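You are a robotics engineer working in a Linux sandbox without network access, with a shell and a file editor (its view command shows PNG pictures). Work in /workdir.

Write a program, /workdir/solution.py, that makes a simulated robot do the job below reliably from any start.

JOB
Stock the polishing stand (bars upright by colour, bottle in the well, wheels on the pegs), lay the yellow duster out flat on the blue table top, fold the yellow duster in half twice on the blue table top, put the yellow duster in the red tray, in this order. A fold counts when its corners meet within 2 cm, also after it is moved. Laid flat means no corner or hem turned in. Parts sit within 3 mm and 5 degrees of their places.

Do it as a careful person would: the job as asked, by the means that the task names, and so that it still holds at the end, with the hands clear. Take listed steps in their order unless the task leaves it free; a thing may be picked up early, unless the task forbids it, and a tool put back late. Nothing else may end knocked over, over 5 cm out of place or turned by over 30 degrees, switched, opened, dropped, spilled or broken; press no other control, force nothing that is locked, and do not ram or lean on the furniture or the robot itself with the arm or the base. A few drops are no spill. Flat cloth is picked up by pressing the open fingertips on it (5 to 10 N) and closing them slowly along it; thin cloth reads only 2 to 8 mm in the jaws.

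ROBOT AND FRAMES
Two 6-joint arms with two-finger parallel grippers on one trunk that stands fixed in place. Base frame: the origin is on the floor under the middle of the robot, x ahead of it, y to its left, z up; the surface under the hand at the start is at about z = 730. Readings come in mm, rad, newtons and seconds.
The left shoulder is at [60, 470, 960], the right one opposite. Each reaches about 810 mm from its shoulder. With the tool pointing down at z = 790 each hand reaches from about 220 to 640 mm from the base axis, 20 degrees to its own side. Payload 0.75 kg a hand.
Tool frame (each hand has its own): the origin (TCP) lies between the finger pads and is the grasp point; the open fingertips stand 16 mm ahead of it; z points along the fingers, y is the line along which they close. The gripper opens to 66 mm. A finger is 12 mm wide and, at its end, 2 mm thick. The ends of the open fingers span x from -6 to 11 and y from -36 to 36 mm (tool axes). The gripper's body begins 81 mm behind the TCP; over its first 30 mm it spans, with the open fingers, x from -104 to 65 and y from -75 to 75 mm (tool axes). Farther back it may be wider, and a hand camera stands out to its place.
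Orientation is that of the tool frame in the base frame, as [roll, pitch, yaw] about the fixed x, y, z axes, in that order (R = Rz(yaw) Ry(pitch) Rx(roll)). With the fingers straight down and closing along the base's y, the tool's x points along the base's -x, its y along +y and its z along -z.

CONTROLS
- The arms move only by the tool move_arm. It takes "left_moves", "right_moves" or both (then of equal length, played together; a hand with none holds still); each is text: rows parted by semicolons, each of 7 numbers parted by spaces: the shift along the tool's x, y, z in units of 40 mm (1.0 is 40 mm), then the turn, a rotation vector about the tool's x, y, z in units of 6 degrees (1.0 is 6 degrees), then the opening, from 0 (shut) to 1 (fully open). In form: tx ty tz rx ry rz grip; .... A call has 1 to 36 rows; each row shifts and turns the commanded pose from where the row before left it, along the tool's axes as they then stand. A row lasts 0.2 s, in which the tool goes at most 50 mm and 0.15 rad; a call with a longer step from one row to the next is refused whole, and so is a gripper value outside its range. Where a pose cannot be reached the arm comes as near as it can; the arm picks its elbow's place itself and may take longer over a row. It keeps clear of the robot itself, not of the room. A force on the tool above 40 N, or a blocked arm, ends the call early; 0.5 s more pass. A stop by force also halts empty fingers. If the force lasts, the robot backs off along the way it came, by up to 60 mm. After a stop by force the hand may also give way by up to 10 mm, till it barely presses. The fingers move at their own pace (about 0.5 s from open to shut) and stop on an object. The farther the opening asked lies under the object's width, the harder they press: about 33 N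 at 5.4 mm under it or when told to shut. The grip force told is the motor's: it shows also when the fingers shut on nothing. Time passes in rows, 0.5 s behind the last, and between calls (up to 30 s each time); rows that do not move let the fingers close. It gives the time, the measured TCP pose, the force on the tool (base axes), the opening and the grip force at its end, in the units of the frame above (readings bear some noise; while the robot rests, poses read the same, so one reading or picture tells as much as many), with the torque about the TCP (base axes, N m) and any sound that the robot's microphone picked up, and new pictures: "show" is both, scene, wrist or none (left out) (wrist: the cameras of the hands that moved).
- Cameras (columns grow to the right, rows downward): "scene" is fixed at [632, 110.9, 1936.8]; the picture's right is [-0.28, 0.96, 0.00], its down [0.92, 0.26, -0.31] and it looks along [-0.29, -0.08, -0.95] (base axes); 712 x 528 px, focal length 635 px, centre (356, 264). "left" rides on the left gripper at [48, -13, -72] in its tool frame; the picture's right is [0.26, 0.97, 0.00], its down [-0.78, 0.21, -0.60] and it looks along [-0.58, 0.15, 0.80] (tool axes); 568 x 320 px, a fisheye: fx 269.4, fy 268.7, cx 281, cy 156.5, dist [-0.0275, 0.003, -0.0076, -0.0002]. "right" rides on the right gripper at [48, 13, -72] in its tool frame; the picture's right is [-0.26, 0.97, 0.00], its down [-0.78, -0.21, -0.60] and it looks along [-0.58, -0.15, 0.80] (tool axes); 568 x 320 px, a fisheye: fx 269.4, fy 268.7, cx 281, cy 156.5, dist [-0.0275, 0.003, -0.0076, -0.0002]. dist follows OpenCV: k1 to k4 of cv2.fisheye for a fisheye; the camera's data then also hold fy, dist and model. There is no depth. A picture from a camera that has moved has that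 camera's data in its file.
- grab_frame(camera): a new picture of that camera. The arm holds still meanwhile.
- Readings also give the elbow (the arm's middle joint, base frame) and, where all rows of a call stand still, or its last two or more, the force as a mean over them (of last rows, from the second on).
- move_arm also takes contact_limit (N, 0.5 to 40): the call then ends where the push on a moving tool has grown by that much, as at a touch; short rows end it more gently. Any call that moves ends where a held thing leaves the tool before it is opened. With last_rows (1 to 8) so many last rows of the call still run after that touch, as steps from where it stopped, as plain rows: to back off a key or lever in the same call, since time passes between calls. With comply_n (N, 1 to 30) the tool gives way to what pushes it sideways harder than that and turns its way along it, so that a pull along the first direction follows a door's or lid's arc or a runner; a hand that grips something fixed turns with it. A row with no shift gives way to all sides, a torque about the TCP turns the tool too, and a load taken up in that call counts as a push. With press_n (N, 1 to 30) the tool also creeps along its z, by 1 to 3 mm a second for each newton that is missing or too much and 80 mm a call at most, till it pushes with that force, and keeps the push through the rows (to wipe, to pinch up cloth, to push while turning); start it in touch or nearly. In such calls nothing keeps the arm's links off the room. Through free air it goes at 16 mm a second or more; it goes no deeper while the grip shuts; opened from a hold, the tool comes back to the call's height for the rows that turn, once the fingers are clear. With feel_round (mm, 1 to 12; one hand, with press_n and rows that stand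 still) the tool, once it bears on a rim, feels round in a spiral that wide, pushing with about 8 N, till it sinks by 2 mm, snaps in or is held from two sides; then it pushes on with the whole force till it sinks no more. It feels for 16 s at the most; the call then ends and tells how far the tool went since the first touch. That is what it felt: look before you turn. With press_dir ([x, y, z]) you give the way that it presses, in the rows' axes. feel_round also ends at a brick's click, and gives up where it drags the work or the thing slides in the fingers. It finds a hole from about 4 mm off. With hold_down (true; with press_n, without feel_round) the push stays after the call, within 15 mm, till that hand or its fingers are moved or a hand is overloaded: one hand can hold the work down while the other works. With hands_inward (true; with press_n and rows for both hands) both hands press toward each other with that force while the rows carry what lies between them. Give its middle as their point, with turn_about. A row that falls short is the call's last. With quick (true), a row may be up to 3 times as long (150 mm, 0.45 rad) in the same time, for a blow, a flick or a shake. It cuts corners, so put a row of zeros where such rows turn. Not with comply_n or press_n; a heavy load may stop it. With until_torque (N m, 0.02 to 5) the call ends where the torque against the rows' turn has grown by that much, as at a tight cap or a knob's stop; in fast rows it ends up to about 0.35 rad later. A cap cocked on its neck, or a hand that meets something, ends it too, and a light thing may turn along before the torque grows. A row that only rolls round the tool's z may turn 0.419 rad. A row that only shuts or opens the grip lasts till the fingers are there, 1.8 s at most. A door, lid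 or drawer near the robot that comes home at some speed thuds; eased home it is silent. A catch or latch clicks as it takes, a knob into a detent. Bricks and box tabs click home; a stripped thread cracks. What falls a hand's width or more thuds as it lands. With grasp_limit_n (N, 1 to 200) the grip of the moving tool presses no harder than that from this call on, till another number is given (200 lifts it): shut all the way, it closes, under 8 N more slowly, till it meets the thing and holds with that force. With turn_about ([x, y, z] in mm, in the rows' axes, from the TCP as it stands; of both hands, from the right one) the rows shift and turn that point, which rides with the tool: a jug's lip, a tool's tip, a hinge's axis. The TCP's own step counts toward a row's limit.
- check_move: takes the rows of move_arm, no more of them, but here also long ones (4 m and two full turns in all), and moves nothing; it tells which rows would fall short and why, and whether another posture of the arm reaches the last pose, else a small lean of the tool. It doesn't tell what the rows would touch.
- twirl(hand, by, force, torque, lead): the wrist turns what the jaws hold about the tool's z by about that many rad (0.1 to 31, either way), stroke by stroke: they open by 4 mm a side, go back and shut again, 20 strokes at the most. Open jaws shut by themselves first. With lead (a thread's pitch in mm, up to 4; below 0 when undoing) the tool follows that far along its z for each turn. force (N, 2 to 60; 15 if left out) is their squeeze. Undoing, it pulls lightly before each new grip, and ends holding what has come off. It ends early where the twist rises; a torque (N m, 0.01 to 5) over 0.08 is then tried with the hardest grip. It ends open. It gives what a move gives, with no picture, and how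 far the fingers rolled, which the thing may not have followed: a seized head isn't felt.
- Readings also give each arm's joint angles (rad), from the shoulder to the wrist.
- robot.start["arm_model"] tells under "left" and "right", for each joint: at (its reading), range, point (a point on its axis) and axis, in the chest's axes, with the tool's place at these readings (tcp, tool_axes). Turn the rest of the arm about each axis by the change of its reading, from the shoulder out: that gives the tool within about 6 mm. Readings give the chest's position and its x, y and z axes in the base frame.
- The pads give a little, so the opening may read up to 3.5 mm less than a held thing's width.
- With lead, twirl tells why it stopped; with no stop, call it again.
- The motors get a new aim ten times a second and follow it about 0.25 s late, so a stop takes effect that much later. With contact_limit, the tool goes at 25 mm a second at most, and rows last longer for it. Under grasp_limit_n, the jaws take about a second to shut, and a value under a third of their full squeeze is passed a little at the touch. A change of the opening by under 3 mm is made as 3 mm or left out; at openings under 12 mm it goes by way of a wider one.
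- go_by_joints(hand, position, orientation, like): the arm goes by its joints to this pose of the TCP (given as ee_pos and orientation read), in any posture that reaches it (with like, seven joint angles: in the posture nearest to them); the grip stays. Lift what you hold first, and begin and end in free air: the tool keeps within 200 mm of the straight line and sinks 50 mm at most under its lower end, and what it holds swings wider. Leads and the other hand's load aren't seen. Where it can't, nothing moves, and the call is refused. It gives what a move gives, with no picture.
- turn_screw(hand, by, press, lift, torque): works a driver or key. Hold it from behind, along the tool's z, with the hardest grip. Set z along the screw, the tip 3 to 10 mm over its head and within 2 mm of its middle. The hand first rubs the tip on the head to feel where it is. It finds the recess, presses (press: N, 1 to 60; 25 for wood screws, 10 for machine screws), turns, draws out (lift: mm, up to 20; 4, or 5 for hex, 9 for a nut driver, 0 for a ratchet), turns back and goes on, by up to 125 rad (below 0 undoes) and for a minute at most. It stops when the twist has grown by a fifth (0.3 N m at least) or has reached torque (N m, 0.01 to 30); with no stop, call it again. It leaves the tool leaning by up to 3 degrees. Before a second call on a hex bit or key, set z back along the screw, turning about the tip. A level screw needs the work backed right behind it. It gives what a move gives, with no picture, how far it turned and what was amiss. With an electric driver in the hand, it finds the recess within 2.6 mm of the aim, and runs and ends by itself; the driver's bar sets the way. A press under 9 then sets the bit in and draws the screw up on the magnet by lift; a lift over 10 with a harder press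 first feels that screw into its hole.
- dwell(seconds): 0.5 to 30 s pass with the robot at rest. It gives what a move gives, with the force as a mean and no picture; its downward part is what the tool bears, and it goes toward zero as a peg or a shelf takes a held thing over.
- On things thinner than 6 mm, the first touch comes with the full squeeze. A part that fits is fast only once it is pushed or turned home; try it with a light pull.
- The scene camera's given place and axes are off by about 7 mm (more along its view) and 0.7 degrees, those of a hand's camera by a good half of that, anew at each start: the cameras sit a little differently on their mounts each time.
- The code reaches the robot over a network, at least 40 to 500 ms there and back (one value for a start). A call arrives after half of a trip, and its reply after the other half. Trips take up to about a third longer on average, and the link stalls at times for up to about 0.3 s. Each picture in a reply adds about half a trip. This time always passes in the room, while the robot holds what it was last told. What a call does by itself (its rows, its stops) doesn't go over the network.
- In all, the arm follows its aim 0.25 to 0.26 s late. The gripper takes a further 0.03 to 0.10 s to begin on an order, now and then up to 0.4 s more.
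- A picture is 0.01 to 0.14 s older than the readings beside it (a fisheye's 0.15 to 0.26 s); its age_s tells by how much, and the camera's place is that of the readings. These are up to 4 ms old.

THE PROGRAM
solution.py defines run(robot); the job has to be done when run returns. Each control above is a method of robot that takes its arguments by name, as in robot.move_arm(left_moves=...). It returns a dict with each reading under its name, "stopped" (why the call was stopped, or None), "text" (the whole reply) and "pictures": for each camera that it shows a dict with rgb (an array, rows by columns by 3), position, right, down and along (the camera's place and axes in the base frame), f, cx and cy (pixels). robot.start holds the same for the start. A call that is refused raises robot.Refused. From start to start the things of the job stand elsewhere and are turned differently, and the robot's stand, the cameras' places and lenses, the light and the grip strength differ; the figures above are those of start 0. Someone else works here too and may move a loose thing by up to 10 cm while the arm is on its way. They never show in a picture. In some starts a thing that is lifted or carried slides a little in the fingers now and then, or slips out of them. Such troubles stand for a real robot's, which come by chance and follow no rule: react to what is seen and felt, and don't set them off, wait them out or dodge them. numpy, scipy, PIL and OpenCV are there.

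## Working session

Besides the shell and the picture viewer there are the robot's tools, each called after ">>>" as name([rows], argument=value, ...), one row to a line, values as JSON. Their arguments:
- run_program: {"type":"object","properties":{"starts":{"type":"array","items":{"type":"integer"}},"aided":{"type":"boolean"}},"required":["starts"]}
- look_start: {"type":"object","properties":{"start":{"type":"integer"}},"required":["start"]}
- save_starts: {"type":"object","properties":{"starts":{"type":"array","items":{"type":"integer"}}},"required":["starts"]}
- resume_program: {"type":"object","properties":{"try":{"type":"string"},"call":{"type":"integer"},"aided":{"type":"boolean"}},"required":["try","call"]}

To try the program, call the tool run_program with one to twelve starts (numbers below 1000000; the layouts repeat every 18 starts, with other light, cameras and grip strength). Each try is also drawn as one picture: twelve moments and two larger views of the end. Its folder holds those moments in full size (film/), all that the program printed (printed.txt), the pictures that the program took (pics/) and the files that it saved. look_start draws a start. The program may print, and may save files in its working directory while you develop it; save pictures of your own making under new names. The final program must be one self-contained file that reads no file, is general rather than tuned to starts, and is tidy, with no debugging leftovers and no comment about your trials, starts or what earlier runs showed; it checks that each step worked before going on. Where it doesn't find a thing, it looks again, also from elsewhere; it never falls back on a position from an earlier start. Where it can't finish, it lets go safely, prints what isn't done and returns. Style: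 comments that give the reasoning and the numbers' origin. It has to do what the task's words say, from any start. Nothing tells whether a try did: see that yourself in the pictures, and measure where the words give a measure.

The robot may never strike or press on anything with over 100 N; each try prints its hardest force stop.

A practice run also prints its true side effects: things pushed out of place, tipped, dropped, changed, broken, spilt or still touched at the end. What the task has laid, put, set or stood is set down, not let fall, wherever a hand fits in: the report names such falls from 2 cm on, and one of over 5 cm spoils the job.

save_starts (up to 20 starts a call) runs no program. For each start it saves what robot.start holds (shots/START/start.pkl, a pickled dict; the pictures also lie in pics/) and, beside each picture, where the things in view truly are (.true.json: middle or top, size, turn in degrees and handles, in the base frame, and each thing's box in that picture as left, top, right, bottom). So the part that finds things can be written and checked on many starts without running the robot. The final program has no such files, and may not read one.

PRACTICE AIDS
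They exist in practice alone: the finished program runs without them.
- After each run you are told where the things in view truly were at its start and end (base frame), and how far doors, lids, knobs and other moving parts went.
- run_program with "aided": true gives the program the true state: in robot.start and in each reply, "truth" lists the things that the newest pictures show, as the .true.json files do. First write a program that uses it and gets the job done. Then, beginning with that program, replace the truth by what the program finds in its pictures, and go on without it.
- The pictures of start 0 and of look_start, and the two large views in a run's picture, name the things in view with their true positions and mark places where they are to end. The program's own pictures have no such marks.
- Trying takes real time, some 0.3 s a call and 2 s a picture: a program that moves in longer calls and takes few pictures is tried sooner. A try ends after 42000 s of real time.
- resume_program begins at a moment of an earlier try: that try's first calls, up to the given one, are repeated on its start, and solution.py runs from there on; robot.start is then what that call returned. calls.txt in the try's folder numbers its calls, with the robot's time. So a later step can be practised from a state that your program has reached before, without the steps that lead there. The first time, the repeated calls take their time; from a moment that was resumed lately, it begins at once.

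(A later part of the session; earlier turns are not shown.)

```bash
cd /workdir; cat src/70_duster.py; ls sim; wc -l sim/*.py
```

```text
# ---------------------------------------------------------------- spreading the duster
#
# The duster keeps a crease wherever it is bent back sharply. So a corner that may be turned in is never
# pinched, and the piece in the jaws, which can't turn over, always goes in front when the duster is laid.

X, Y = np.eye(2)
# A hem is pinched with one finger on the bare table, so that no strip is left over that could turn under.
HEM_DEPTH, HEM_END = SPAN / 2 - 3.5, 15.0
HANG = SIDE - 14                        # of the duster below two such pinches
TRAIL = SIDE * 2 ** 0.5 - 28            # and below one such pinch
LAYER = 2.5                             # the duster's thickness
LONG_GRIP = 185.0                       # hands farther apart than this lean little, and hold most of a hem
OPEN_SHARE = 0.72                       # a duster that covers more of its area can't be lying double
TOE = 15 * DEG                          # bows the hanging duster so that its lower corners point away from the robot


class Spreader(Pincher):
    true_hem = X                        # the direction from the hem that the last lay left free, into the duster
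    moves_left = 90                     # it takes about ten to spread it, but luck varies widely

    @property
    def lane(self):
        """From where to where along y the table is free between stand and tray."""
        return self.stand(box_points(*STAND_BOX))[:, 1].max(), self.tray(TRAY)[:, 1].min()

    @property
    def bed(self):
        """The middle of the duster's place: in that lane, as near as platform and table allow."""
        near = max(PLATFORM_X + 84, self.table.p[0] - TABLE_HALF[0] + 20)
        # The right arm runs out of reach when the table stands far to the left, so keep to the stand's side.
        return np.array([near + SIDE / 2, min(self.lane[0] + SIDE / 2 + 34, np.mean(self.lane))])

    @property
    def farthest(self):
        """How far ahead the fingertips may go, for the rails on the wall."""
        return self.table.p[0] + TABLE_HALF[0] - 46

    def duster(self, height=2.0):
        """The duster's outline in a new picture from above."""
        for _ in range(3):
            view = self.look()
            cloth = cloth_in(view, height)
            if cloth:
                self.find_tray(view)
                return cloth
        raise Lost

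    def within_reach(self, middle, apart, toe=0.0):
        """Whether both hands, side by side, can hold the duster so far apart about this point."""
        columns, body = self.obstacles(), hand_points(8)
        return all(any(arm.room(pose) > 0.08 and columns.clearance(pose(body)) > 10 and pose(HAND_BODY)[:, 2].min() > TABLE_Z + 15
                       for pose in reaching(arm, middle + side * apart / 2 * np.r_[Y, 0], -side * np.pi / 2,
                                            least_lean(apart), self.rolls[arm.name] - side * toe))
                   for arm, side in zip(self.arms, (1, -1)))

    def hem_grip(self, cloth, hem, exact, deeper=0.0, away=False):
        """Both hands' poses as far apart on a hem as they can get, or None. With the hands side by side the
        hem faces the robot, or else `away` from it. An `exact` grip has both corners with the ridges along the hem."""
        stations = [HEM_END, hem.length - HEM_END]
        if not exact:
            stations += [station for trim in (20, 45, 70) for station in (HEM_END + trim, hem.length - HEM_END - trim)
                         if hem.length - trim > LONG_GRIP + 2 * HEM_END]
        options, grips = {}, []
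        for arm, station in itertools.product(self.arms, stations):
            at_corner = station < 30 or hem.whole and station > hem.length - 30
            spot = cloth.nearest(hem.start + station * hem.way) + (HEM_DEPTH + deeper) * hem.inward
            turns = (-10, 0, 10) if exact else (-10, 0, 10, 80, 90, 100) if at_corner else (-20, -10, 0, 10, 20, 70, 90, 110)
            options[arm, station] = self.pinch_options(arm, spot, hem.way, turns, SPAN)
        for left, right in itertools.permutations(stations, 2):
            if (abs(left - right) > min(LONG_GRIP, hem.length - 2 * HEM_END - 1)
                    and (cross(hem.inward, hem.way) * (left - right) < 0) == away):
                pair = self.best_pair(options[self.left, left], options[self.right, right])
                if pair:
                    grips.append((pair[0] - abs(left - right) / 20, *pair[1:]))
        return min(grips, key=lambda grip: grip[0])[1:] if grips else None

    def take_hem(self, hem, grip):
        """Pinch a hem. Returns how far apart to hold the hands, the y for their middle that keeps the duster
        in its lane, and how long it hangs."""
        note("HEM", hem.start, hem.end, hem.chance, hem.doubt)
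        apart = self.pinch_both(*grip) - 5
        spare = max(0.0, SIDE - 2 * HEM_END - apart)        # of the held hem, beyond the second hand
        corner_right = norm(tips(self.right)[:2] - hem.start) < hem.length / 2
        self.true_hem = X if spare > 0.8 * SIDE or hem.whole else Y if corner_right else -Y
        return apart, self.bed[1] - spare * (0.45 if corner_right else 0.0), np.hypot(HANG, 0.7 * spare)

    def fling(self, points, apart, toe=0.0):
        """Lift what both hands hold to the first of the points, take it through the others and let go."""
        here, start = (tips(self.left) + tips(self.right))[:2] / 2, points[0]
        via = at((2 * here + start[:2]) / 3, 0.5 * (start[2] - TABLE_Z))
        self.carry_both([via, start - 45 * UP, start], apart, toe=toe, fling=points[1:])
        self.let_go(*self.arms)

    def lay_back(self, hem, grip):
        """Take the duster by a hem that faces the robot, and lay it on its place from the far edge to the near one."""
        apart, y, length = self.take_hem(hem, grip)
        end, toe = np.array([self.bed[0] - SIDE / 2 + 30, y]), TOE * (apart > LONG_GRIP)
        run = min(265.0, self.farthest - 70 - end[0])
        while run > 200 and not self.within_reach(at(end + run * X, length + 40), apart, toe):
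            run -= 5
        note("run", run, apart)
        self.fling(flinging(end, X, run - 230, run, length), apart, toe)

    def lay_forward(self, hem, grip, away):
        """Take the duster by a hem and lay it so that the opposite hem lies before the robot.

        If the held hem faces the robot, this turns the duster over, and that hem is laid back on top of it.
        """
        apart, y, length = self.take_hem(hem, grip)
        end = np.array([self.bed[0] + SIDE / 2, y])
        start = max(0.0, end[0] - self.farthest + 30)
        while start < 80 and not self.within_reach(at(end - start * X, length + 40), apart):
            start += 5
        points = flinging(end, -X, start, 205, length)
        limit = end[0] - (0 if away else 95)
        while len(points) > 5 and not (points[-1][0] <= limit and self.within_reach(points[-1], apart)
                                       and self.within_reach(at(points[-1], 14), apart) | (not away)):
            points.pop()
        x, height = points[-1][0], points[-1][2] - TABLE_Z
        rest = [(x, 14)] if away else [(x, 0.7 * height), (x - 20, 0.4 * height), (x - 55, 26), (x - 80, 13)]
        note("run", start, apart, x, height)
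        if height > 14:
            points += list(paced([points[-1], *(at((x, y), height) for x, height in rest)], 24))[1:]
        self.true_hem = X
        self.fling(points, apart)

    def facing(self, cloth, hem):
        """The turn, and the place for the duster's middle, that bring a hem before both hands; or None."""
        angle = -angle_of(hem.inward)
        outline, ends = ((points - cloth.middle) @ rot_z(angle)[:2, :2].T for points in (cloth.outline, np.array([hem.start, hem.end])))
        near = self.bed[0] - SIDE / 2 + 8 if hem.length > LONG_GRIP else PLATFORM_X + 135     # close hands lean apart
        goal = np.array([min(near - ends[0, 0], self.farthest + 10 - outline[:, 0].max()), self.lane[0] + 28 - outline[:, 1].min()])
        reach = norm(goal + ends - self.right.shoulder[:2]).min()
        fits = goal[1] + outline[:, 1].max() < self.lane[1] + 10 and reach < 665 and abs(angle) < 75 * DEG    # more crumples it
        return (angle, goal) if fits and (abs(angle) > 10 * DEG or norm(goal - cloth.middle) > 12) else None

    def slide(self, cloth, angle, goal, height=0.0):
        """Press both open fingertips on the duster's middle, and turn and shift it on the table."""
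        arm, parts = self.left, eased(max(abs(angle) / 0.09, norm(goal - cloth.middle) / 8))
        heading = bearing(arm, (goal + cloth.middle) / 2) - angle / 2
        if height:                      # folded, it is steered best with the fingers along its longer side
            _, ahead, size = cloth.frame()
            heading += wrap(2 * (angle_of(ahead) + np.pi / 2 * (size[0] > size[1]) - heading)) / 2
        for lean in np.array([0, 9, -9, 18, -18, 27, 36]) * DEG:
            path = [tips_at(at(cloth.middle + part ** 2 * (goal - cloth.middle), height / 2), heading + part * angle, lean)
                    for part in [0, *parts]]
            if min(arm.room(pose) for pose in [hovering(path[0], 75), *path]) > 0.02:
                break
        note("SLIDE", angle / DEG, cloth.middle, goal, lean / DEG)
        self.touch(arm, path[0], FULL_OPEN, 4)
        self.stroke(arm, [pose.raised(arm.pose.p[2] - path[0].p[2]) for pose in path[1:]], FULL_OPEN, 4)
        self.go(arm, hovering(arm.pose, FLIGHT), speed=15)
        self.true_hem = X

    def trail(self, cloth, deeper, repeats):
        """Hang the duster from one of its tips, which untangles it, and lay it out from there."""
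        # It folds most easily along its threads, and those run with the hems.
        places = [(-corner.inward, [(corner.point + (HEM_END + deeper) * leg + (HEM_DEPTH + deeper) * unit(other - other @ leg * leg), leg)
                                    if corner.angle > 70 * DEG else (corner.inside(28 + deeper), leg)
                                    for leg, other in itertools.permutations(corner.legs)])
                  for corner in sorted(cloth.corners(), key=lambda corner: -corner.chance)]
        skip = max(0, repeats - 1) % 3          # taken by the same tip again, it falls the same way
        places = places[skip:] + places[:skip]
        for arm, (out, spots) in itertools.product(self.arms, places + [(X, [(cloth.middle, X), (cloth.middle, Y)])]):
            options = [option for spot, way in spots for option in self.pinch_options(arm, spot, way, (-10, 0, 10), SPAN + deeper)]
            if options:
                break
        # The tip is to go in front, and the wrist has to be able to turn it there.
        turn = self.trail_course() - angle_of(out)
        pose = min(options, key=lambda option: option[0] + abs(wrap(heading_of(option[1]) + turn + 45 * DEG)), default=(0, None))[1]
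        self.pinch(arm, pose, SPAN + deeper)
        if arm is self.left:
            self.lay_trail(-45 * DEG + np.clip(wrap(heading_of(pose) + turn + 45 * DEG), -0.8, 0.8))
        else:                           # only fetch it
            self.carry(arm, [tips(arm) + 380 * UP, at(self.bed - (60, 60), 380)])

    def trail_course(self):
        return max(42 * DEG, np.arccos(min(1.0, (self.farthest - 75 - PLATFORM_X - 130) / TRAIL)))

    def lay_trail(self, heading):
        """Lay what the left hand holds from the near right to the far left. What hangs lowest is always one of
        the duster's own corners, and that comes to lie before both hands."""
        arm, way = self.left, rot_z(self.trail_course())[:2, 0]
        end = np.array([PLATFORM_X + 130, self.bed[1] - 145]) + TRAIL * way
        start, *points = flinging(end, -way, TRAIL - 240, TRAIL - 10, TRAIL + 15)
        self.carry(arm, [at(tips(arm), max(200, tips(arm)[2] - TABLE_Z)), start - 40 * UP, start], heading, fling=points)
        self.let_go(arm)
        self.true_hem = X

    def pinning(self, point, level, way, width, step):
        """The pose with one fingertip at a point and the other `width` away along `way`, lower by `step`.
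        Without that step the hand has the axes `level`."""
        R = rot(np.arctan(step / max(width, 25)) * np.cross(UP, np.r_[way, 0])) @ level
        return Pose(point - R @ PINCH + R[:, 1] * np.sign(R[:2, 1] @ way) * width / 2, R)

    def unroll(self, spot, way, lead, thickness, turns=(0, -15, 15)):
        """Set the shut jaws down `lead` mm before a spot and slide them there. Then one fingertip pins the duster,
        and the other, a layer higher, strokes on along `way`."""
        options = [(*option, arm) for arm in self.arms
                   for option in self.pinch_options(arm, spot + 33 * way, left_of(way), turns, FULL_OPEN)]
        for _, level, arm in sorted(options, key=lambda option: option[0]):
            along = unit(level.R[:2, 1]) * np.sign(level.R[:2, 1] @ way)
            pin = spot + 25 * (way - along)
            first, last = (self.pinning(at(point, thickness), level.R, along, 0, -LAYER) for point in (pin - lead * along, pin))
            if min(arm.room(first), arm.room(hovering(first, 75))) > 0.02:
                self.park(self.other(arm))
                self.fly(arm, hovering(first, 75), opening=0)
                self.go(arm, first.raised(4), last.raised(4), speed=10)
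                self.press(arm, 4, 4 + thickness)
                pin, widths = tips(arm), np.linspace(13, FULL_OPEN, 11)
                self.stroke(arm, [self.pinning(pin, level.R, along, width, -LAYER) for width in widths], widths, 4)
                note("unroll", arm.name, pin - (0, 0, 730), tips(arm) - pin)
                self.go(arm, hovering(arm.pose, FLIGHT), speed=15)
                return
        note("unroll out of reach")

    def iron(self, cloth, corners):
        """Open corners that are turned onto the duster."""
        middle = cloth.quad().mean(0)
        for corner in corners:
            out, short = unit(corner - middle), norm(cloth.nearest(corner) - corner)
            note("IRON", corner, short)
            # The corner's tip lies twice as far in as its fold.
            self.unroll(corner - (2 * short + 15) * out, out, 0, LAYER, range(-45, 46, 15))

    def put_down(self, arm):
        """Lay what one hand holds on the duster's place, clear of stand and tray, and let go."""
        end = self.bed - (SIDE / 2 - 30, 95)
        try:
            if holding(arm) and tips(arm)[2] > TABLE_Z + 60:
                if arm is self.left:
                    return self.lay_trail(None)
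                self.carry(arm, [at(end + step * X, height) for step, height in ((190, 300), (120, 220), (20, 60), (0, 12))],
                           heading_of(arm.pose))
        except Lost:
            pass
        self.let_go(arm)

    def release(self):
        """Put down whatever the hands hold, and take them out of the picture. The left has more reach and goes last."""
        if holding(self.left) and self.right.width < 16:
            self.let_go(self.right)
            self.park(self.right)
        for arm in sorted(self.arms, key=holding):
            if arm.width < 16:
                self.put_down(arm)
            self.park(arm)

    def likely_hems(self, cloth, last, sheet):
        """The hems worth pinching after the lay `last`, the most promising first."""
        opened = cloth.area > OPEN_SHARE * SIDE ** 2
        # Where that lay should have left a true hem, it may look less like one.
        trust = {"O": 0.6, "F": 0.6, "W": 0.2}.get(last, 0.0)
        # If the duster has come out short, the hem that was held is the one that lies turned in.
        suspect = opened and last in ("W", "L") and not (sheet and cloth.frame()[2][0] > SIDE - 8)

        def merit(hem):
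            place = -1 if suspect and hem.inward[0] > 0.7 else hem.inward @ (self.true_hem * (not suspect, 1))
            return 2 * place + 4 * hem.chance + 3 * hem.whole + min(hem.length, SIDE - 10) / 12 - max(hem.doubt, 2.5)

        # On an open duster any long hem is a better bet than to begin anew.
        hems = [hem for hem in (cloth.sides() if sheet else cloth.hems()) if opened and hem.length > LONG_GRIP
                or hem.chance + trust * (hem.inward @ self.true_hem > 0.5) > 0.58]
        return sorted(hems, key=merit, reverse=True)

    def next_move(self, cloth, done):
        """A letter for the move that the duster needs next, and that move. `done` has the letters so far:
        Trail, Walk along a part of a hem, Lay by a whole hem, Forward, Over, Iron, Rotate, and ! where one failed."""
        failures, share = done[-6:].count("!"), cloth.area / SIDE ** 2
        lays = "".join(letter for letter in done.split("T")[-1] if letter in "WLFO")
        opened, turned, deeper = share > OPEN_SHARE, lays.endswith(("O", "F")), 3.0 * (failures % 3)
        anew = "T", lambda: self.trail(cloth, 2 * deeper, done[len(done.rstrip("T!")):].count("T"))
        # A duster that lies double passes for a smaller one, and a lay by its corners only clamps the layers.
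        doubled = lays.endswith("LL") and not opened
        if not (done or opened) or doubled or len(lays) + failures >= (14 if opened or turned else 7 if share > 0.6 else 4):
            return anew
        sheet = share > 0.85 and cloth.square()
        if (sheet or turned) and not done.endswith("I"):
            corners = [corner for corner, short in zip(cloth.quad(), cloth.shortfalls())
                       if BLUNT <= short < 45 and (sheet or corner[0] < cloth.middle[0])]
            if corners:
                return "I", lambda: self.iron(cloth, corners)
        # A corner that ironing hasn't opened is turned under. If a fling doesn't free it, it has to come on top.
        since = done.replace("O", "T").split("T")[-1]
        over = sheet and since.count("LI") + since.count("WI") > 1
        hems = self.likely_hems(cloth, lays[-1:], sheet)
        for hem in hems:
            for away, exact in itertools.product((False, True), (True, False) if hem.whole else (False,)):
                if away and not (hem.whole or opened and hem.length > LONG_GRIP + 2 * HEM_END):
                    continue
                grip = self.hem_grip(cloth, hem, exact, deeper, away)
                if grip and (away or over):
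                    return "F" if away else "O", lambda: self.lay_forward(hem, grip, away)
                if grip:
                    return "L" if hem.whole else "W", lambda: self.lay_back(hem, grip)
                if hem.whole and not exact and hem.inward[0] > 0.8 and not done.endswith("R") and self.facing(cloth, hem):
                    return "R", lambda: self.slide(cloth, *self.facing(cloth, hem))
        for hem in hems if "R" not in done[-2:] else ():
            if self.facing(cloth, hem):
                return "R", lambda: self.slide(cloth, *self.facing(cloth, hem))
        return anew

    def spread(self):
        """Lay the duster out flat. Returns its outline.

        Trailed, it shows a corner with a stretch of its hems. Held there and at a point of one hem, it hangs
        with that corner's other hem free, and so that shows whole when it is laid. By that it is laid out.
        """
        done = ""
        while self.moves_left > 0:
            self.moves_left -= 1
            try:
                cloth = self.duster()
                cloth_truth(self, "SPREAD?")
                note("RECT", cloth.frame()[2], cloth.shortfalls(), cloth.area ** .5, [(round(float(k.doubt), 1), round(float(k.chance), 1)) for k in cloth.corners() if k.doubt < 4.5], [(round(h.length), h.whole) for h in cloth.hems()])
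                self.done = done  # dbg
                checkpoint(self)
                # A corner that has been ironed open stands up a little, and so looks shorter.
                if cloth.flat(BLUNT + 4 * done.endswith("I")):
                    note("FLAT")
                    return cloth
                letter, move = self.next_move(cloth, done)
                done += letter
                note("DOING", done)
                move()
            except Lost:
                done += "!"
                note("LOST", done, [l.split(", in ")[1] for l in traceback.format_exc().split("\n") if ", in " in l][1:])
            self.release()
        raise Failed("the duster could not be laid out flat")
MUJOCO_LOG.TXT
a.txt
an.py
b.txt
cl.py
cl_mj.py
e0.py
e1.py
e2.py
e3.py
e4.py
e5.py
err1.txt
err2.txt
j1.log
j1.py
j10.log
j10.py
j11.log
j11.py
j12.py
j13.py
j2.log
j2.py
j3.log
j3.py
j4.log
j4.py
j5.log
j5.py
j5a.log
j6.log
j6.py
j7.log
j7.py
j8.log
j8.py
j9.log
j9.py
rig.py
st
sweep.py
   11 sim/an.py
  115 sim/cl.py
   96 sim/cl_mj.py
    5 sim/e0.py
    7 sim/e1.py
    9 sim/e2.py
   10 sim/e3.py
   12 sim/e4.py
    9 sim/e5.py
    3 sim/j1.py
   21 sim/j10.py
   33 sim/j11.py
   14 sim/j12.py
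   14 sim/j13.py
    4 sim/j2.py
    8 sim/j3.py
    8 sim/j4.py
   16 sim/j5.py
   19 sim/j6.py
    5 sim/j7.py
    3 sim/j8.py
    3 sim/j9.py
   85 sim/rig.py
   25 sim/sweep.py
  535 total
```

```bash
cd /workdir; cat dev/t62.py; python3 dev/t62.py 142 2>&1 | tail -30
```

```text
for f in sorted(glob.glob('/workdir/runs/%s_*/out.txt'%sys.argv[1])):
    L=open(f).read().split('\n'); done=''
    for i,l in enumerate(L):
        if 'DOING' in l: done=l.split()[-1]
        if 'SPREAD? CLOTH' in l: c=np.array(eval(re.search(r'\[\[.*\]\]',l).group(0))); top=float(l.split('top')[1].split()[0])
        if l.endswith('FLAT'):
            m=c.mean(0); o=sorted(range(4),key=lambda k:(c[k,0]>m[0],c[k,1]>m[1]))
            g=[re.search(r'GAP (\[.*?\]) ',x).group(1) for x in L[i:i+25] if '= fold_across' in x][:1]
            print(f.split('/')[3][-2:],l.split()[0][1:],done[-7:].rjust(7),len(done),'near',[(k,int(c[k,2])) for k in o[:2]],'far',[(k,int(c[k,2])) for k in o[2:]],int(top),g)
72 311 WWTWTWL 8 near [(2, 2), (3, 1)] far [(1, 11), (0, 1)] 15 []
72 529 WWIFILI 11 near [(2, 4), (3, 1)] far [(1, 15), (0, 2)] 15 []
73 420 TTTW!WI 15 near [(1, 5), (0, 1)] far [(2, 5), (3, 1)] 11 []
73 512     TTL 3 near [(2, 3), (3, 22)] far [(1, 5), (0, 3)] 22 []
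74 398 ILIOILI 19 near [(3, 21), (0, 3)] far [(2, 1), (1, 3)] 21 []
74 604 TTTTRWI 10 near [(1, 1), (2, 1)] far [(0, 5), (3, 14)] 15 []
75 428 TTTTTTL 16 near [(3, 15), (0, 10)] far [(2, 6), (1, 1)] 15 []
77 276 TW!RTWL 7 near [(2, 3), (3, 1)] far [(1, 13), (0, 4)] 13 []
78 571 WTWFIWI 33 near [(3, 1), (2, 1)] far [(0, 6), (1, 1)] 16 []
80 459 W!TLILI 18 near [(2, 8), (3, 2)] far [(1, 1), (0, 4)] 15 []
84 478 TWILIOL 26 near [(0, 3), (3, 4)] far [(1, 1), (2, 1)] 13 []
89 333 WF!TRLI 10 near [(3, 1), (0, 2)] far [(2, 1), (1, 17)] 17 []
89 359       I 1 near [(3, 2), (0, 1)] far [(2, 2), (1, 18)] 18 []
97 310    TTWL 4 near [(2, 1), (3, 1)] far [(1, 15), (0, 1)] 15 []
97 445    TRWW 4 near [(3, 1), (0, 1)] far [(2, 1), (1, 9)] 17 []
97 619 TTTWWLI 9 near [(0, 5), (1, 16)] far [(3, 1), (2, 1)] 16 []
```

```bash
cd /workdir; cat sim/cl.py; cat dev/main_k5.py; cat dev/debug.py; cat dev/resume.txt | tail -5
```

```text
"""my own rough model of the duster (numpy, guessed parameters) and two floating hands; mm, vertex mass 1"""
import os; os.environ['OMP_NUM_THREADS']=os.environ['OPENBLAS_NUM_THREADS']='1'
import sys; sys.path.insert(0,'/workdir/dev')
import numpy as np, time, cv2, scipy.sparse as sp
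from scipy.spatial.transform import Rotation
N=13; NV=N*N; G=9810.
def cr(u,v): return u[:,[1,2,0]]*v[:,[2,0,1]]-u[:,[2,0,1]]*v[:,[1,2,0]]
def dot(u,v): return np.einsum('ij,ij->i',u,v)
FV=np.array([(x,side*out,16-up) for side in (1,-1) for up in (0,75) for x in (-1.4-0.19*up,8.2+0.15*up) for out in (0,2+0.45*up)]); FS=np.repeat([1,-1],8)
FQ=[(0,1,3,2),(0,2,6,4),(1,3,7,5),(0,1,5,4),(2,3,7,6)]
FT=np.array([t for a,b,c,d in FQ for t in ((a,b,c),(a,c,d))]); FE=np.array([(0,1),(1,3),(3,2),(2,0),(0,4),(1,5),(2,6),(3,7)])
DEF=dict(dt=0.0008,mut=0.4,muc=0.5,muf=1.0,c=22.,yld=45.,tray=(400,425),ks=0.25,kd=0.25,kc=1.,air=0.5,b=0.,thick=2.5)
class Sim:
    def __init__(s,**k):
        P=s.P={**DEF,**k}; h=292/(N-1); g=(np.arange(N)-6)*h; s.x0=np.array([(x,y,0) for x in g for y in g])/1000
        s.tri=np.array([t for i in range(N-1) for j in range(N-1) for a in [i*N+j] for t in ((a,a+N,a+N+1),(a,a+N+1,a+1))]); E={}
        for t in s.tri:
            for i in range(3): E[t[i],t[(i+1)%3]]=t[(i+2)%3]
        s.H=np.array([(a,b,c,E[b,a]) for (a,b),c in E.items() if a<b and (b,a) in E]); s.E=np.array(sorted({tuple(sorted(e)) for e in E})); ne=len(s.E)
        s.D=sp.csr_matrix((np.tile([-1.,1],ne),s.E.ravel(),np.arange(ne+1)*2),(ne,NV)); s.DT=s.D.T.tocsr(); s.L0=np.linalg.norm(s.D@s.x0,axis=1)*1000; s.L=s.L0.copy()
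        s.ke=np.where(s.L0>h*1.1,P['kd'],P['ks'])
        L=np.linalg.norm(s.x0[s.H[:,0]]-s.x0[s.H[:,1]],axis=1)*1000; s.k=P['c']**3*G/h**2*L*L/(h*h)*2*P['dt']**2; s.rest=np.zeros(len(L)); s.th=np.zeros(len(L)); s.idx=(s.H.T[:,:,None]*3+np.arange(3)).ravel()
        tx,ty=P['tray']; rim=np.array([(tx+a*102.5,ty+b*102.5,z) for z in (-5,24) for a,b in ((1,1),(-1,1),(-1,-1),(1,-1))]); o=NV+32
        s.x=np.vstack([s.x0*1000,np.zeros((32,3)),rim]); s.v=np.zeros_like(s.x)      # v: mm per step
        s.AT=np.vstack([s.tri,*[FT+NV+8*i for i in range(4)],[(o+a,o+b,o+c) for i in range(4) for j in [(i+1)%4] for a,b,c in ((i,j,j+4),(i,j+4,i+4))]])
        s.AE=np.vstack([s.E,*[FE+NV+8*i for i in range(4)],[(o+4+i,o+4+(i+1)%4) for i in range(4)]]); V=np.arange(len(s.x))
        s.okVT=~(V[:,None,None]==s.AT).any(2)&((V[:,None]<NV)|(s.AT[:,0]<NV))
        s.okEE=~(s.E[:,None,:,None]==s.AE[None,:,None,:]).any((2,3))&(np.arange(ne)[:,None]<np.arange(len(s.AE)))
        s.aim={}; s.ext={}; s.kick=0; s.pins={}; s.ids=np.zeros(0,int); s.n=s.T=np.zeros((0,3)); s.xb=None; s.count=0; s.TT=np.zeros((NV,2)); s.fb=0
        for n,y in (('left',1),('right',-1)): s.put(n,np.array([0,1000.*y,500]),np.eye(3),66)
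    def X(s): return s.x[:NV].copy()
    def setX(s,X): s.x[:NV]=X; s.v[:]=0; s.xb=None; s.L=np.linalg.norm(s.D@X,axis=1)
    def bend(s):
        a,b,c,d=(s.x[s.H[:,i]] for i in range(4)); e=b-a; ca=c-a; da=d-a; n1=cr(e,ca); n2=cr(da,e); l2=dot(e,e); l=np.sqrt(l2)
        th=np.arctan2(dot(cr(n2,n1),e)/l,dot(n1,n2)); dth=(th-s.th+np.pi)%(2*np.pi)-np.pi; s.th=th=s.th+dth
        y=np.radians(s.P['yld']); s.rest=np.clip(s.rest,np.minimum(th,3.1)-y,np.maximum(th,-3.1)+y)
        T=-s.k*(th-s.rest+s.P['b']*th+dth*1.5+6*(th-th.clip(-3.04,3.04)))
        g1=n1*(T*l/np.maximum(dot(n1,n1),5e4))[:,None]; g2=n2*(T*l/np.maximum(dot(n2,n2),5e4))[:,None]; gb=-(dot(ca,e)/l2)[:,None]*g1-(dot(da,e)/l2)[:,None]*g2
        s.fb=np.bincount(s.idx,np.concatenate([-g1-g2-gb,gb,g1,g2]).ravel(),3*NV).reshape(-1,3)-s.v[:NV]*s.P['air']*s.P['dt']; s.fb[:,2]-=G*s.P['dt']**2*(1-s.kick)
    def broad(s):
        x=s.x.astype(np.float32); s.xb=s.x.copy(); m=7; T=x[s.AT]; lo,hi=T.min(1)-m,T.max(1)+m; ok=s.okVT.copy()
        for k in range(3): ok&=(x[:,None,k]>lo[:,k])&(x[:,None,k]<hi[:,k])
        s.vt=np.nonzero(ok); T=x[s.AE]; lo,hi=T.min(1)-m/2,T.max(1)+m/2; ok=s.okEE.copy(); ne=len(s.E)
        for k in range(3): ok&=(hi[:ne,None,k]>lo[:,k])&(lo[:ne,None,k]<hi[:,k])
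        i,j=np.nonzero(ok); a=x[s.E[i,0]]; u=x[s.E[i,1]]-a; c=x[s.AE[j,0]]; w=x[s.AE[j,1]]-c; r=a-c; A,B,C,D,E=dot(u,u),dot(u,w),dot(w,w),dot(u,r),dot(w,r)
        p=((B*E-C*D)/(A*C-B*B+1)).clip(0,1); q=((B*p+E)/C).clip(0,1); p=((B*q-D)/A).clip(0,1); d=r+p[:,None]*u-q[:,None]*w; k=dot(d,d)<m*m; s.ee=i[k],j[k]
    def narrow(s):
        x=s.x
        if s.xb is None or np.abs(x-s.xb).max()>3.5: s.broad()
        i,j=s.vt; t=s.AT[j]; a=x[t[:,0]]; u=x[t[:,1]]-a; w=x[t[:,2]]-a; r=x[i]-a; A,B,C,D,E=dot(u,u),dot(u,w),dot(w,w),dot(u,r),dot(w,r); det=A*C-B*B+1e-6
        p=(C*D-B*E)/det; q=(A*E-B*D)/det; k=np.flatnonzero((p>-.02)&(q>-.02)&(p+q<1.02)); p,q=p[k],q[k]
        I1=np.c_[i[k],t[k]]; W1=np.c_[np.ones(len(k)),p+q-1,-p,-q]; n1=cr(u[k],w[k]); id1=i[k]*1000+j[k]
        i,j=s.ee; a=x[s.E[i,0]]; u=x[s.E[i,1]]-a; c=x[s.AE[j,0]]; w=x[s.AE[j,1]]-c; r=a-c; A,B,C,D,E=dot(u,u),dot(u,w),dot(w,w),dot(u,r),dot(w,r); det=A*C-B*B+1e-6
        p=(B*E-C*D)/det; q=(A*E-B*D)/det; k=np.flatnonzero((p>0)&(p<1)&(q>0)&(q<1)&(det>0.06*A*C)); p,q=p[k],q[k]
        I=np.vstack([I1,np.c_[s.E[i[k]],s.AE[j[k]]]]); W=np.vstack([W1,np.c_[1-p,p,q-1,-q]]); n=np.vstack([n1,cr(u[k],w[k])]); ids=np.r_[id1,1000000+i[k]*1000+j[k]]
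        n/=np.sqrt(dot(n,n))[:,None]+1e-9; gap=dot(n,np.einsum('ij,ijk->ik',W,x[I])); sign=np.sign(gap); T=np.zeros_like(n)
        if len(s.ids):
            at=np.searchsorted(s.ids,ids).clip(0,len(s.ids)-1); old=s.ids[at]==ids; sign[old]=np.sign(dot(s.n[at[old]],n[old])); T[old]=s.T[at[old]]
        gap*=sign; k=(gap<5)&(gap>-2.5); I,W=I[k],W[k]; s.n=(n*sign[:,None])[k]; s.ids=ids[k]; s.T=T[k]; rigid=(I>=NV).any(1)
        s.W=sp.csr_matrix((W.ravel(),I.ravel(),np.arange(len(I)+1)*4),(len(I),len(x))); s.WT=s.W.T
        s.thick=np.where(rigid,1.0,s.P['thick']); s.mu=np.where((I>=NV+32).any(1),s.P['mut'],np.where(rigid,s.P['muf'],s.P['muc']))
        aW=np.abs(W)*(I<NV); load=np.bincount(I.ravel(),(aW*aW.sum(1)[:,None]).ravel(),len(x)); s.kk=np.minimum(0.2,0.9/(load[I].max(1,initial=0)+1e-6))[:,None]
    def step(s):
        P=s.P; x,v=s.x,s.v; s.count+=1
        if s.xb is None or s.count>=s.next: s.narrow(); s.next=s.count+int(np.clip(1.2/(np.abs(v).max()+1e-6),3,24))
        if s.count%3==0: s.bend()
        e=s.D@x[:NV]; L=np.sqrt(dot(e,e)); dl=L-s.L0; f=s.fb-s.DT@(e*((s.ke*np.maximum(dl,dl*P['kc'])+0.08*(L-s.L))/L)[:,None]); s.L=L
        if len(s.ids):
            u=s.W@v; un=dot(u,s.n); pen=s.thick-dot(s.W@x,s.n); Nf=np.maximum(0,pen-0.5*un)*(pen>0); ut=u-un[:,None]*s.n; T=s.T+ut
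            T*=np.minimum(1,s.mu*Nf/(np.sqrt(dot(T,T))+1e-12))[:,None]; f+=(s.WT@(s.kk*(Nf[:,None]*s.n-1.5*T+0.5*s.T)))[:NV]; s.T=T
        pen=1.25-x[:NV,2]; Nf=np.maximum(0,pen-0.7*v[:NV,2])*(pen>0); T=s.TT+v[:NV,:2]; T*=np.minimum(1,P['mut']*Nf/(np.hypot(T[:,0],T[:,1])+1e-12))[:,None]; f[:,2]+=0.25*Nf; f[:,:2]-=0.15*(1.7*T-0.7*s.TT); s.TT=T
        v[:NV]+=f
        for n,(vs,W,Wi,A) in s.pins.items():
            h=s.sl(n); v[vs]+=(Wi@(0.25*(A@x[h]-W@x[vs])+0.6*(A@v[h]-W@v[vs]))).clip(-1.5,1.5)
        x+=v
    def sl(s,n): o=NV+16*(n=='right'); return slice(o,o+16)
    def fix(s,n,items):
        if not items: s.pins.pop(n,None); return
        vs=np.unique([s.tri[t] for t,*_ in items]); W=np.zeros((len(items),len(vs))); A=np.zeros((len(items),16))
        for i,(t,b,loc,side) in enumerate(items):
            W[i,np.searchsorted(vs,s.tri[t])]=b
            for k,sd in enumerate((1,-1)): A[i,8*k:8*k+8]=np.r_[loc,1]@np.linalg.pinv(np.c_[FV[8*k:8*k+8],np.ones(8)])*(0.5 if side==0 else side==sd)
        s.pins[n]=vs,W,W.T@np.linalg.inv(W@W.T+0.05*np.eye(len(W))),A
    def cast(s,o,u):
        """(distance, triangle, weights) of the layers on a line"""
        T=s.X()[s.tri]; A=np.stack([T[:,1]-T[:,0],T[:,2]-T[:,0],np.tile(-u,(len(T),1))],2); ok=np.abs(np.linalg.det(A))>1; A[~ok]=np.eye(3)
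        r=np.linalg.solve(A,(o-T[:,0])[...,None])[...,0]; hit=ok&(r[:,0]>=0)&(r[:,1]>=0)&(r[:,:2].sum(1)<1)
        return sorted([(r[t,2],t,(1-r[t,0]-r[t,1],r[t,0],r[t,1])) for t in np.flatnonzero(hit)],key=lambda h:h[0])
    def under(s,n,p,R,w):
        out=[]
        for side in (1,-1):
            for x in (-1.4,8.2):
                o=p+R@(x,side*(w/2+1),16); o[2]=0; out.append((side,o,s.cast(o,np.array([0,0,1.]))))
        return out
    def clamp(s,n):
        p,R,w=s.hand(n); items=[]; layers=0; s.ext.pop(n,0)
        for x,z in ((-1.4,14),(8.2,14),(3.4,6),(3.4,-2),(11,-12)):
            hits=[h for h in s.cast(p+R@(x,0,z),R[:,1]) if abs(h[0])<w/2+3]; layers=max(layers,len(hits))
            items+=[(t,b,(x,(i-(len(hits)-1)/2)*2.4,z),0) for i,(_,t,b) in enumerate(hits)]
        s.fix(n,items); return layers
    def hand(s,n): a=s.aim[n]; return a[0]*1000,a[1],a[2]*1000
    def verts(s,p,R,w,n=None): return (FV+np.outer(FS*w/2,(0,1,0))+np.outer(2.5*(FS==s.ext.get(n,0)),(0,0,1)))@R.T+p
    def put(s,n,p,R,w): s.aim[n]=[p/1000,R.copy(),w/1000]; s.x[s.sl(n)]=s.verts(p,R,w); s.v[s.sl(n)]=0; s.xb=None
    def row(s,goals,T=0.2):
        m=max(1,round(T/0.04)); k=int(T/m/s.P['dt']); was={n:s.verts(*s.hand(n),n) for n in s.aim}
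        for n,(p,R,w) in goals.items(): s.aim[n]=[p/1000,R.copy(),w/1000]
        for j in range(m):
            for n in s.aim: s.v[s.sl(n)]=(was[n]+(j+1)/m*(s.verts(*s.hand(n),n)-was[n])-s.x[s.sl(n)])/k*(0.27 if s.lag and n in s.pins else 1)
            s.next=0
            for i in range(k): s.step()
        s.v[NV:]=0
    lag=False
    def save(s): return dict(x=s.X(),rest=s.rest.copy(),th=s.th.copy())
    def load(s,S): s.setX(S['x']); s.rest=S['rest'].copy(); s.th=S['th'].copy(); s.pins={}; s.ids=np.zeros(0,int)
    def corners(s): return s.X()[[0,N*(N-1),N*N-1,N-1]]
def run(robot):
    w = restore(Folder, robot, resumed(robot))
    try:
        job = queued(); cloth = rel(w, 'start')
        exec(job, globals(), dict(w=w, c=cloth))
    except Exception:
        note(traceback.format_exc())
import pickle, time, traceback
np.set_printoptions(suppress=True, precision=1, linewidth=220)
_OUT = open('out.txt', 'w')
_STATE = {'n': 0, 't': 0, 'log': [], 'w0': time.time()}
def note(*words):
    print('[%d %.0fs %.0fw]' % (_STATE['n'], _STATE['t'], time.time() - _STATE['w0']), *[('%.2f' % w if isinstance(w, float) else w) for w in words], file=_OUT, flush=True)
class Spy:
    def __init__(s, robot): s.r = robot; s.start = robot.start; s.Refused = robot.Refused; s.truth = robot.start.get('truth')
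    def __getattr__(s, name):
        def call(**k):
            r = getattr(s.r, name)(**k); _STATE['n'] += 1; _STATE['t'] = r.get('time', _STATE['t'])
            if r.get('truth'): s.truth = r['truth']
            s.last = r
            if r.get('stopped'): note('STOP', r['stopped'][:70])
            ex = [l for l in r['text'].split('\n') if not l.startswith(('time', 'left_', 'right_', 'chest', 'left joints', 'right joints', 'taken', 'stopped', 'stops so far'))]
            if ex: note('TEXT', ' / '.join(ex)[:200])
            return r
        return call
_look = World.look
def _spy_look(self, arm=None):
    v = _look(self, arm)
    d = dict(rgb=v.rgb.astype(np.uint8), lens=v.lens.__dict__, p=v.pose.p, R=v.pose.R, clear=np.packbits(v.clear), ref=v.reference, name=arm.name if arm else 'scene',
             truth=getattr(self.robot, 'truth', None), hands={a.name: (a.pose.p, a.pose.R, a.width) for a in self.arms}, given={k: self.given[k] + self.errors[k] for k in ('stand', 'table') if k in self.given})
    pickle.dump(d, open('v%03d.pkl' % _STATE['n'], 'wb'))
    v.number = _STATE['n']
    return v
World.look = _spy_look
def save_world(w, f='world.pkl'):
    pickle.dump(dict(errors=w.errors, given={k: (v.p, v.R) if isinstance(v, Pose) else v for k, v in w.given.items()}, refs=w.references), open(f, 'wb'))
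class _P(pickle.Pickler):
    def persistent_id(s, o):
        if isinstance(o, Pose): return ('Pose', o.p, o.R)
        if isinstance(o, Part): return ('Part', o.colour, o.pose.p, o.pose.R)
        if isinstance(o, Arm): return ('Arm', o.name)
        if isinstance(o, (View, Matches, Spy)): return ('none',)
        return None
def checkpoint(w, tag=''):
    note('CHECKPOINT', tag)
    d = {k: v for k, v in w.__dict__.items() if k not in ('robot', 'sightings', 'left', 'right', 'arms')}
    _P(open('ck%03d.pkl' % _STATE['n'], 'wb')).dump(dict(w=d, arms={a.name: a.__dict__ for a in w.arms}, n=_STATE['n'], truth=w.robot.truth))
def restore(cls, robot, path):
    w = cls.__new__(cls); w.robot = Spy(robot); w.left = Arm.__new__(Arm); w.right = Arm.__new__(Arm); w.arms = (w.left, w.right); w.sightings = []
    class U(pickle.Unpickler):
        def persistent_load(s, i): return Pose(i[1], i[2]) if i[0] == 'Pose' else getattr(w, i[1]) if i[0] == 'Arm' else Part(i[1], Pose(i[2], i[3])) if i[0] == 'Part' else None
    d = U(open(path, 'rb')).load(); w.__dict__.update(d['w'])
    for k, v in d['arms'].items(): getattr(w, k).__dict__.update(v)
    _STATE['n'] = d['n']
    if not w.robot.truth: w.robot.truth = d['truth']
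    return w
def resumed(robot):
    """The checkpoint, of those named in dev/resume.txt, that fits the state in which this run begins."""
    if robot.start['time'] < 0.5: return None
    class U(pickle.Unpickler):
        def persistent_load(s, i): return i
    def miss(path):
        d = U(open(path, 'rb')).load()
        return sum(norm(d['arms'][n]['read_pose'][1] - robot.start[n + '_ee_pos']) for n in ('left', 'right'))
    paths = ['/workdir/runs/' + l.strip() for l in open('/workdir/dev/resume.txt') if l.strip()]
    best = min(paths, key=miss); note('resumed', best, miss(best))
    return best
def true(w, name): return [t for t in (w.robot.truth or []) if t['name'] == name]
def cloth_truth(w, tag=''):
    if tag in ('tent', 'sheet', 'laid') or tag.endswith('!'): w.look()
    t = true(w, 'yellow duster')
    if not t: note(tag, 'no cloth truth'); return None
    c = np.array(t[0]['own_corners']); c[:, 2] -= 730
    note(tag, 'CLOTH', c.astype(int).tolist(), 'top', t[0]['top_z'] - 730, 'open', t[0].get('lies_open'))
    return c
def report(w, tag, cloth, ok=None):
    t = true(w, 'yellow duster'); m, ahead, size = cloth.frame()
    words = [np.round(size), 'short %d' % cloth.shortfalls().max(), 'fill %.3f' % (cloth.area / size.prod()), round(angle_of(ahead) / DEG), ok]
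    if t:
        t = t[0]; c = np.array(t['own_corners']) - (0, 0, 730)
        local = np.c_[(c[:, :2] - m) @ np.array([ahead, left_of(ahead)]).T, c[:, 2]]
        gaps = [(round(norm(c[i] - c[j])), round(norm((c[i] - c[j])[:2]))) for i in range(4) for j in range(i) if norm(c[i] - c[j]) < 120]
        words = [np.round(local).astype(int).tolist(), 'top', round(t['top_z'] - 730), 'GAP', gaps if len(gaps) < 3 else np.max(gaps, 0)] + words
    note('=', tag, *words); checkpoint(w)
    if ok and PEEK and tag == 'even_out':
        a = w.right; corner = m - size[0] / 2 * ahead - size[1] / 2 * left_of(ahead); ns = []; cols = w.obstacles()
        for back, z in ((45, 14), (5, 26)):
            way = rot_z(55 * DEG)[:2, 0]; pose = tips_at(at(corner - back * way, z), 55 * DEG, 36 * DEG)
            if a.room(pose) > 0.02 and cols.clearance(pose(hand_points(66))) > 8:
                w.fly(a, pose.raised(40), opening=66); w.go(a, pose); ns.append(w.look(a).number); w.go(a, pose.raised(100))
        note('SURVEY', tag, ns); w.park()
PEEK = False
124_start69/ck274.pkl
124_start66/ck291.pkl
124_start60/ck310.pkl
124_start64/ck255.pkl
129_start64/ck272.pkl
```

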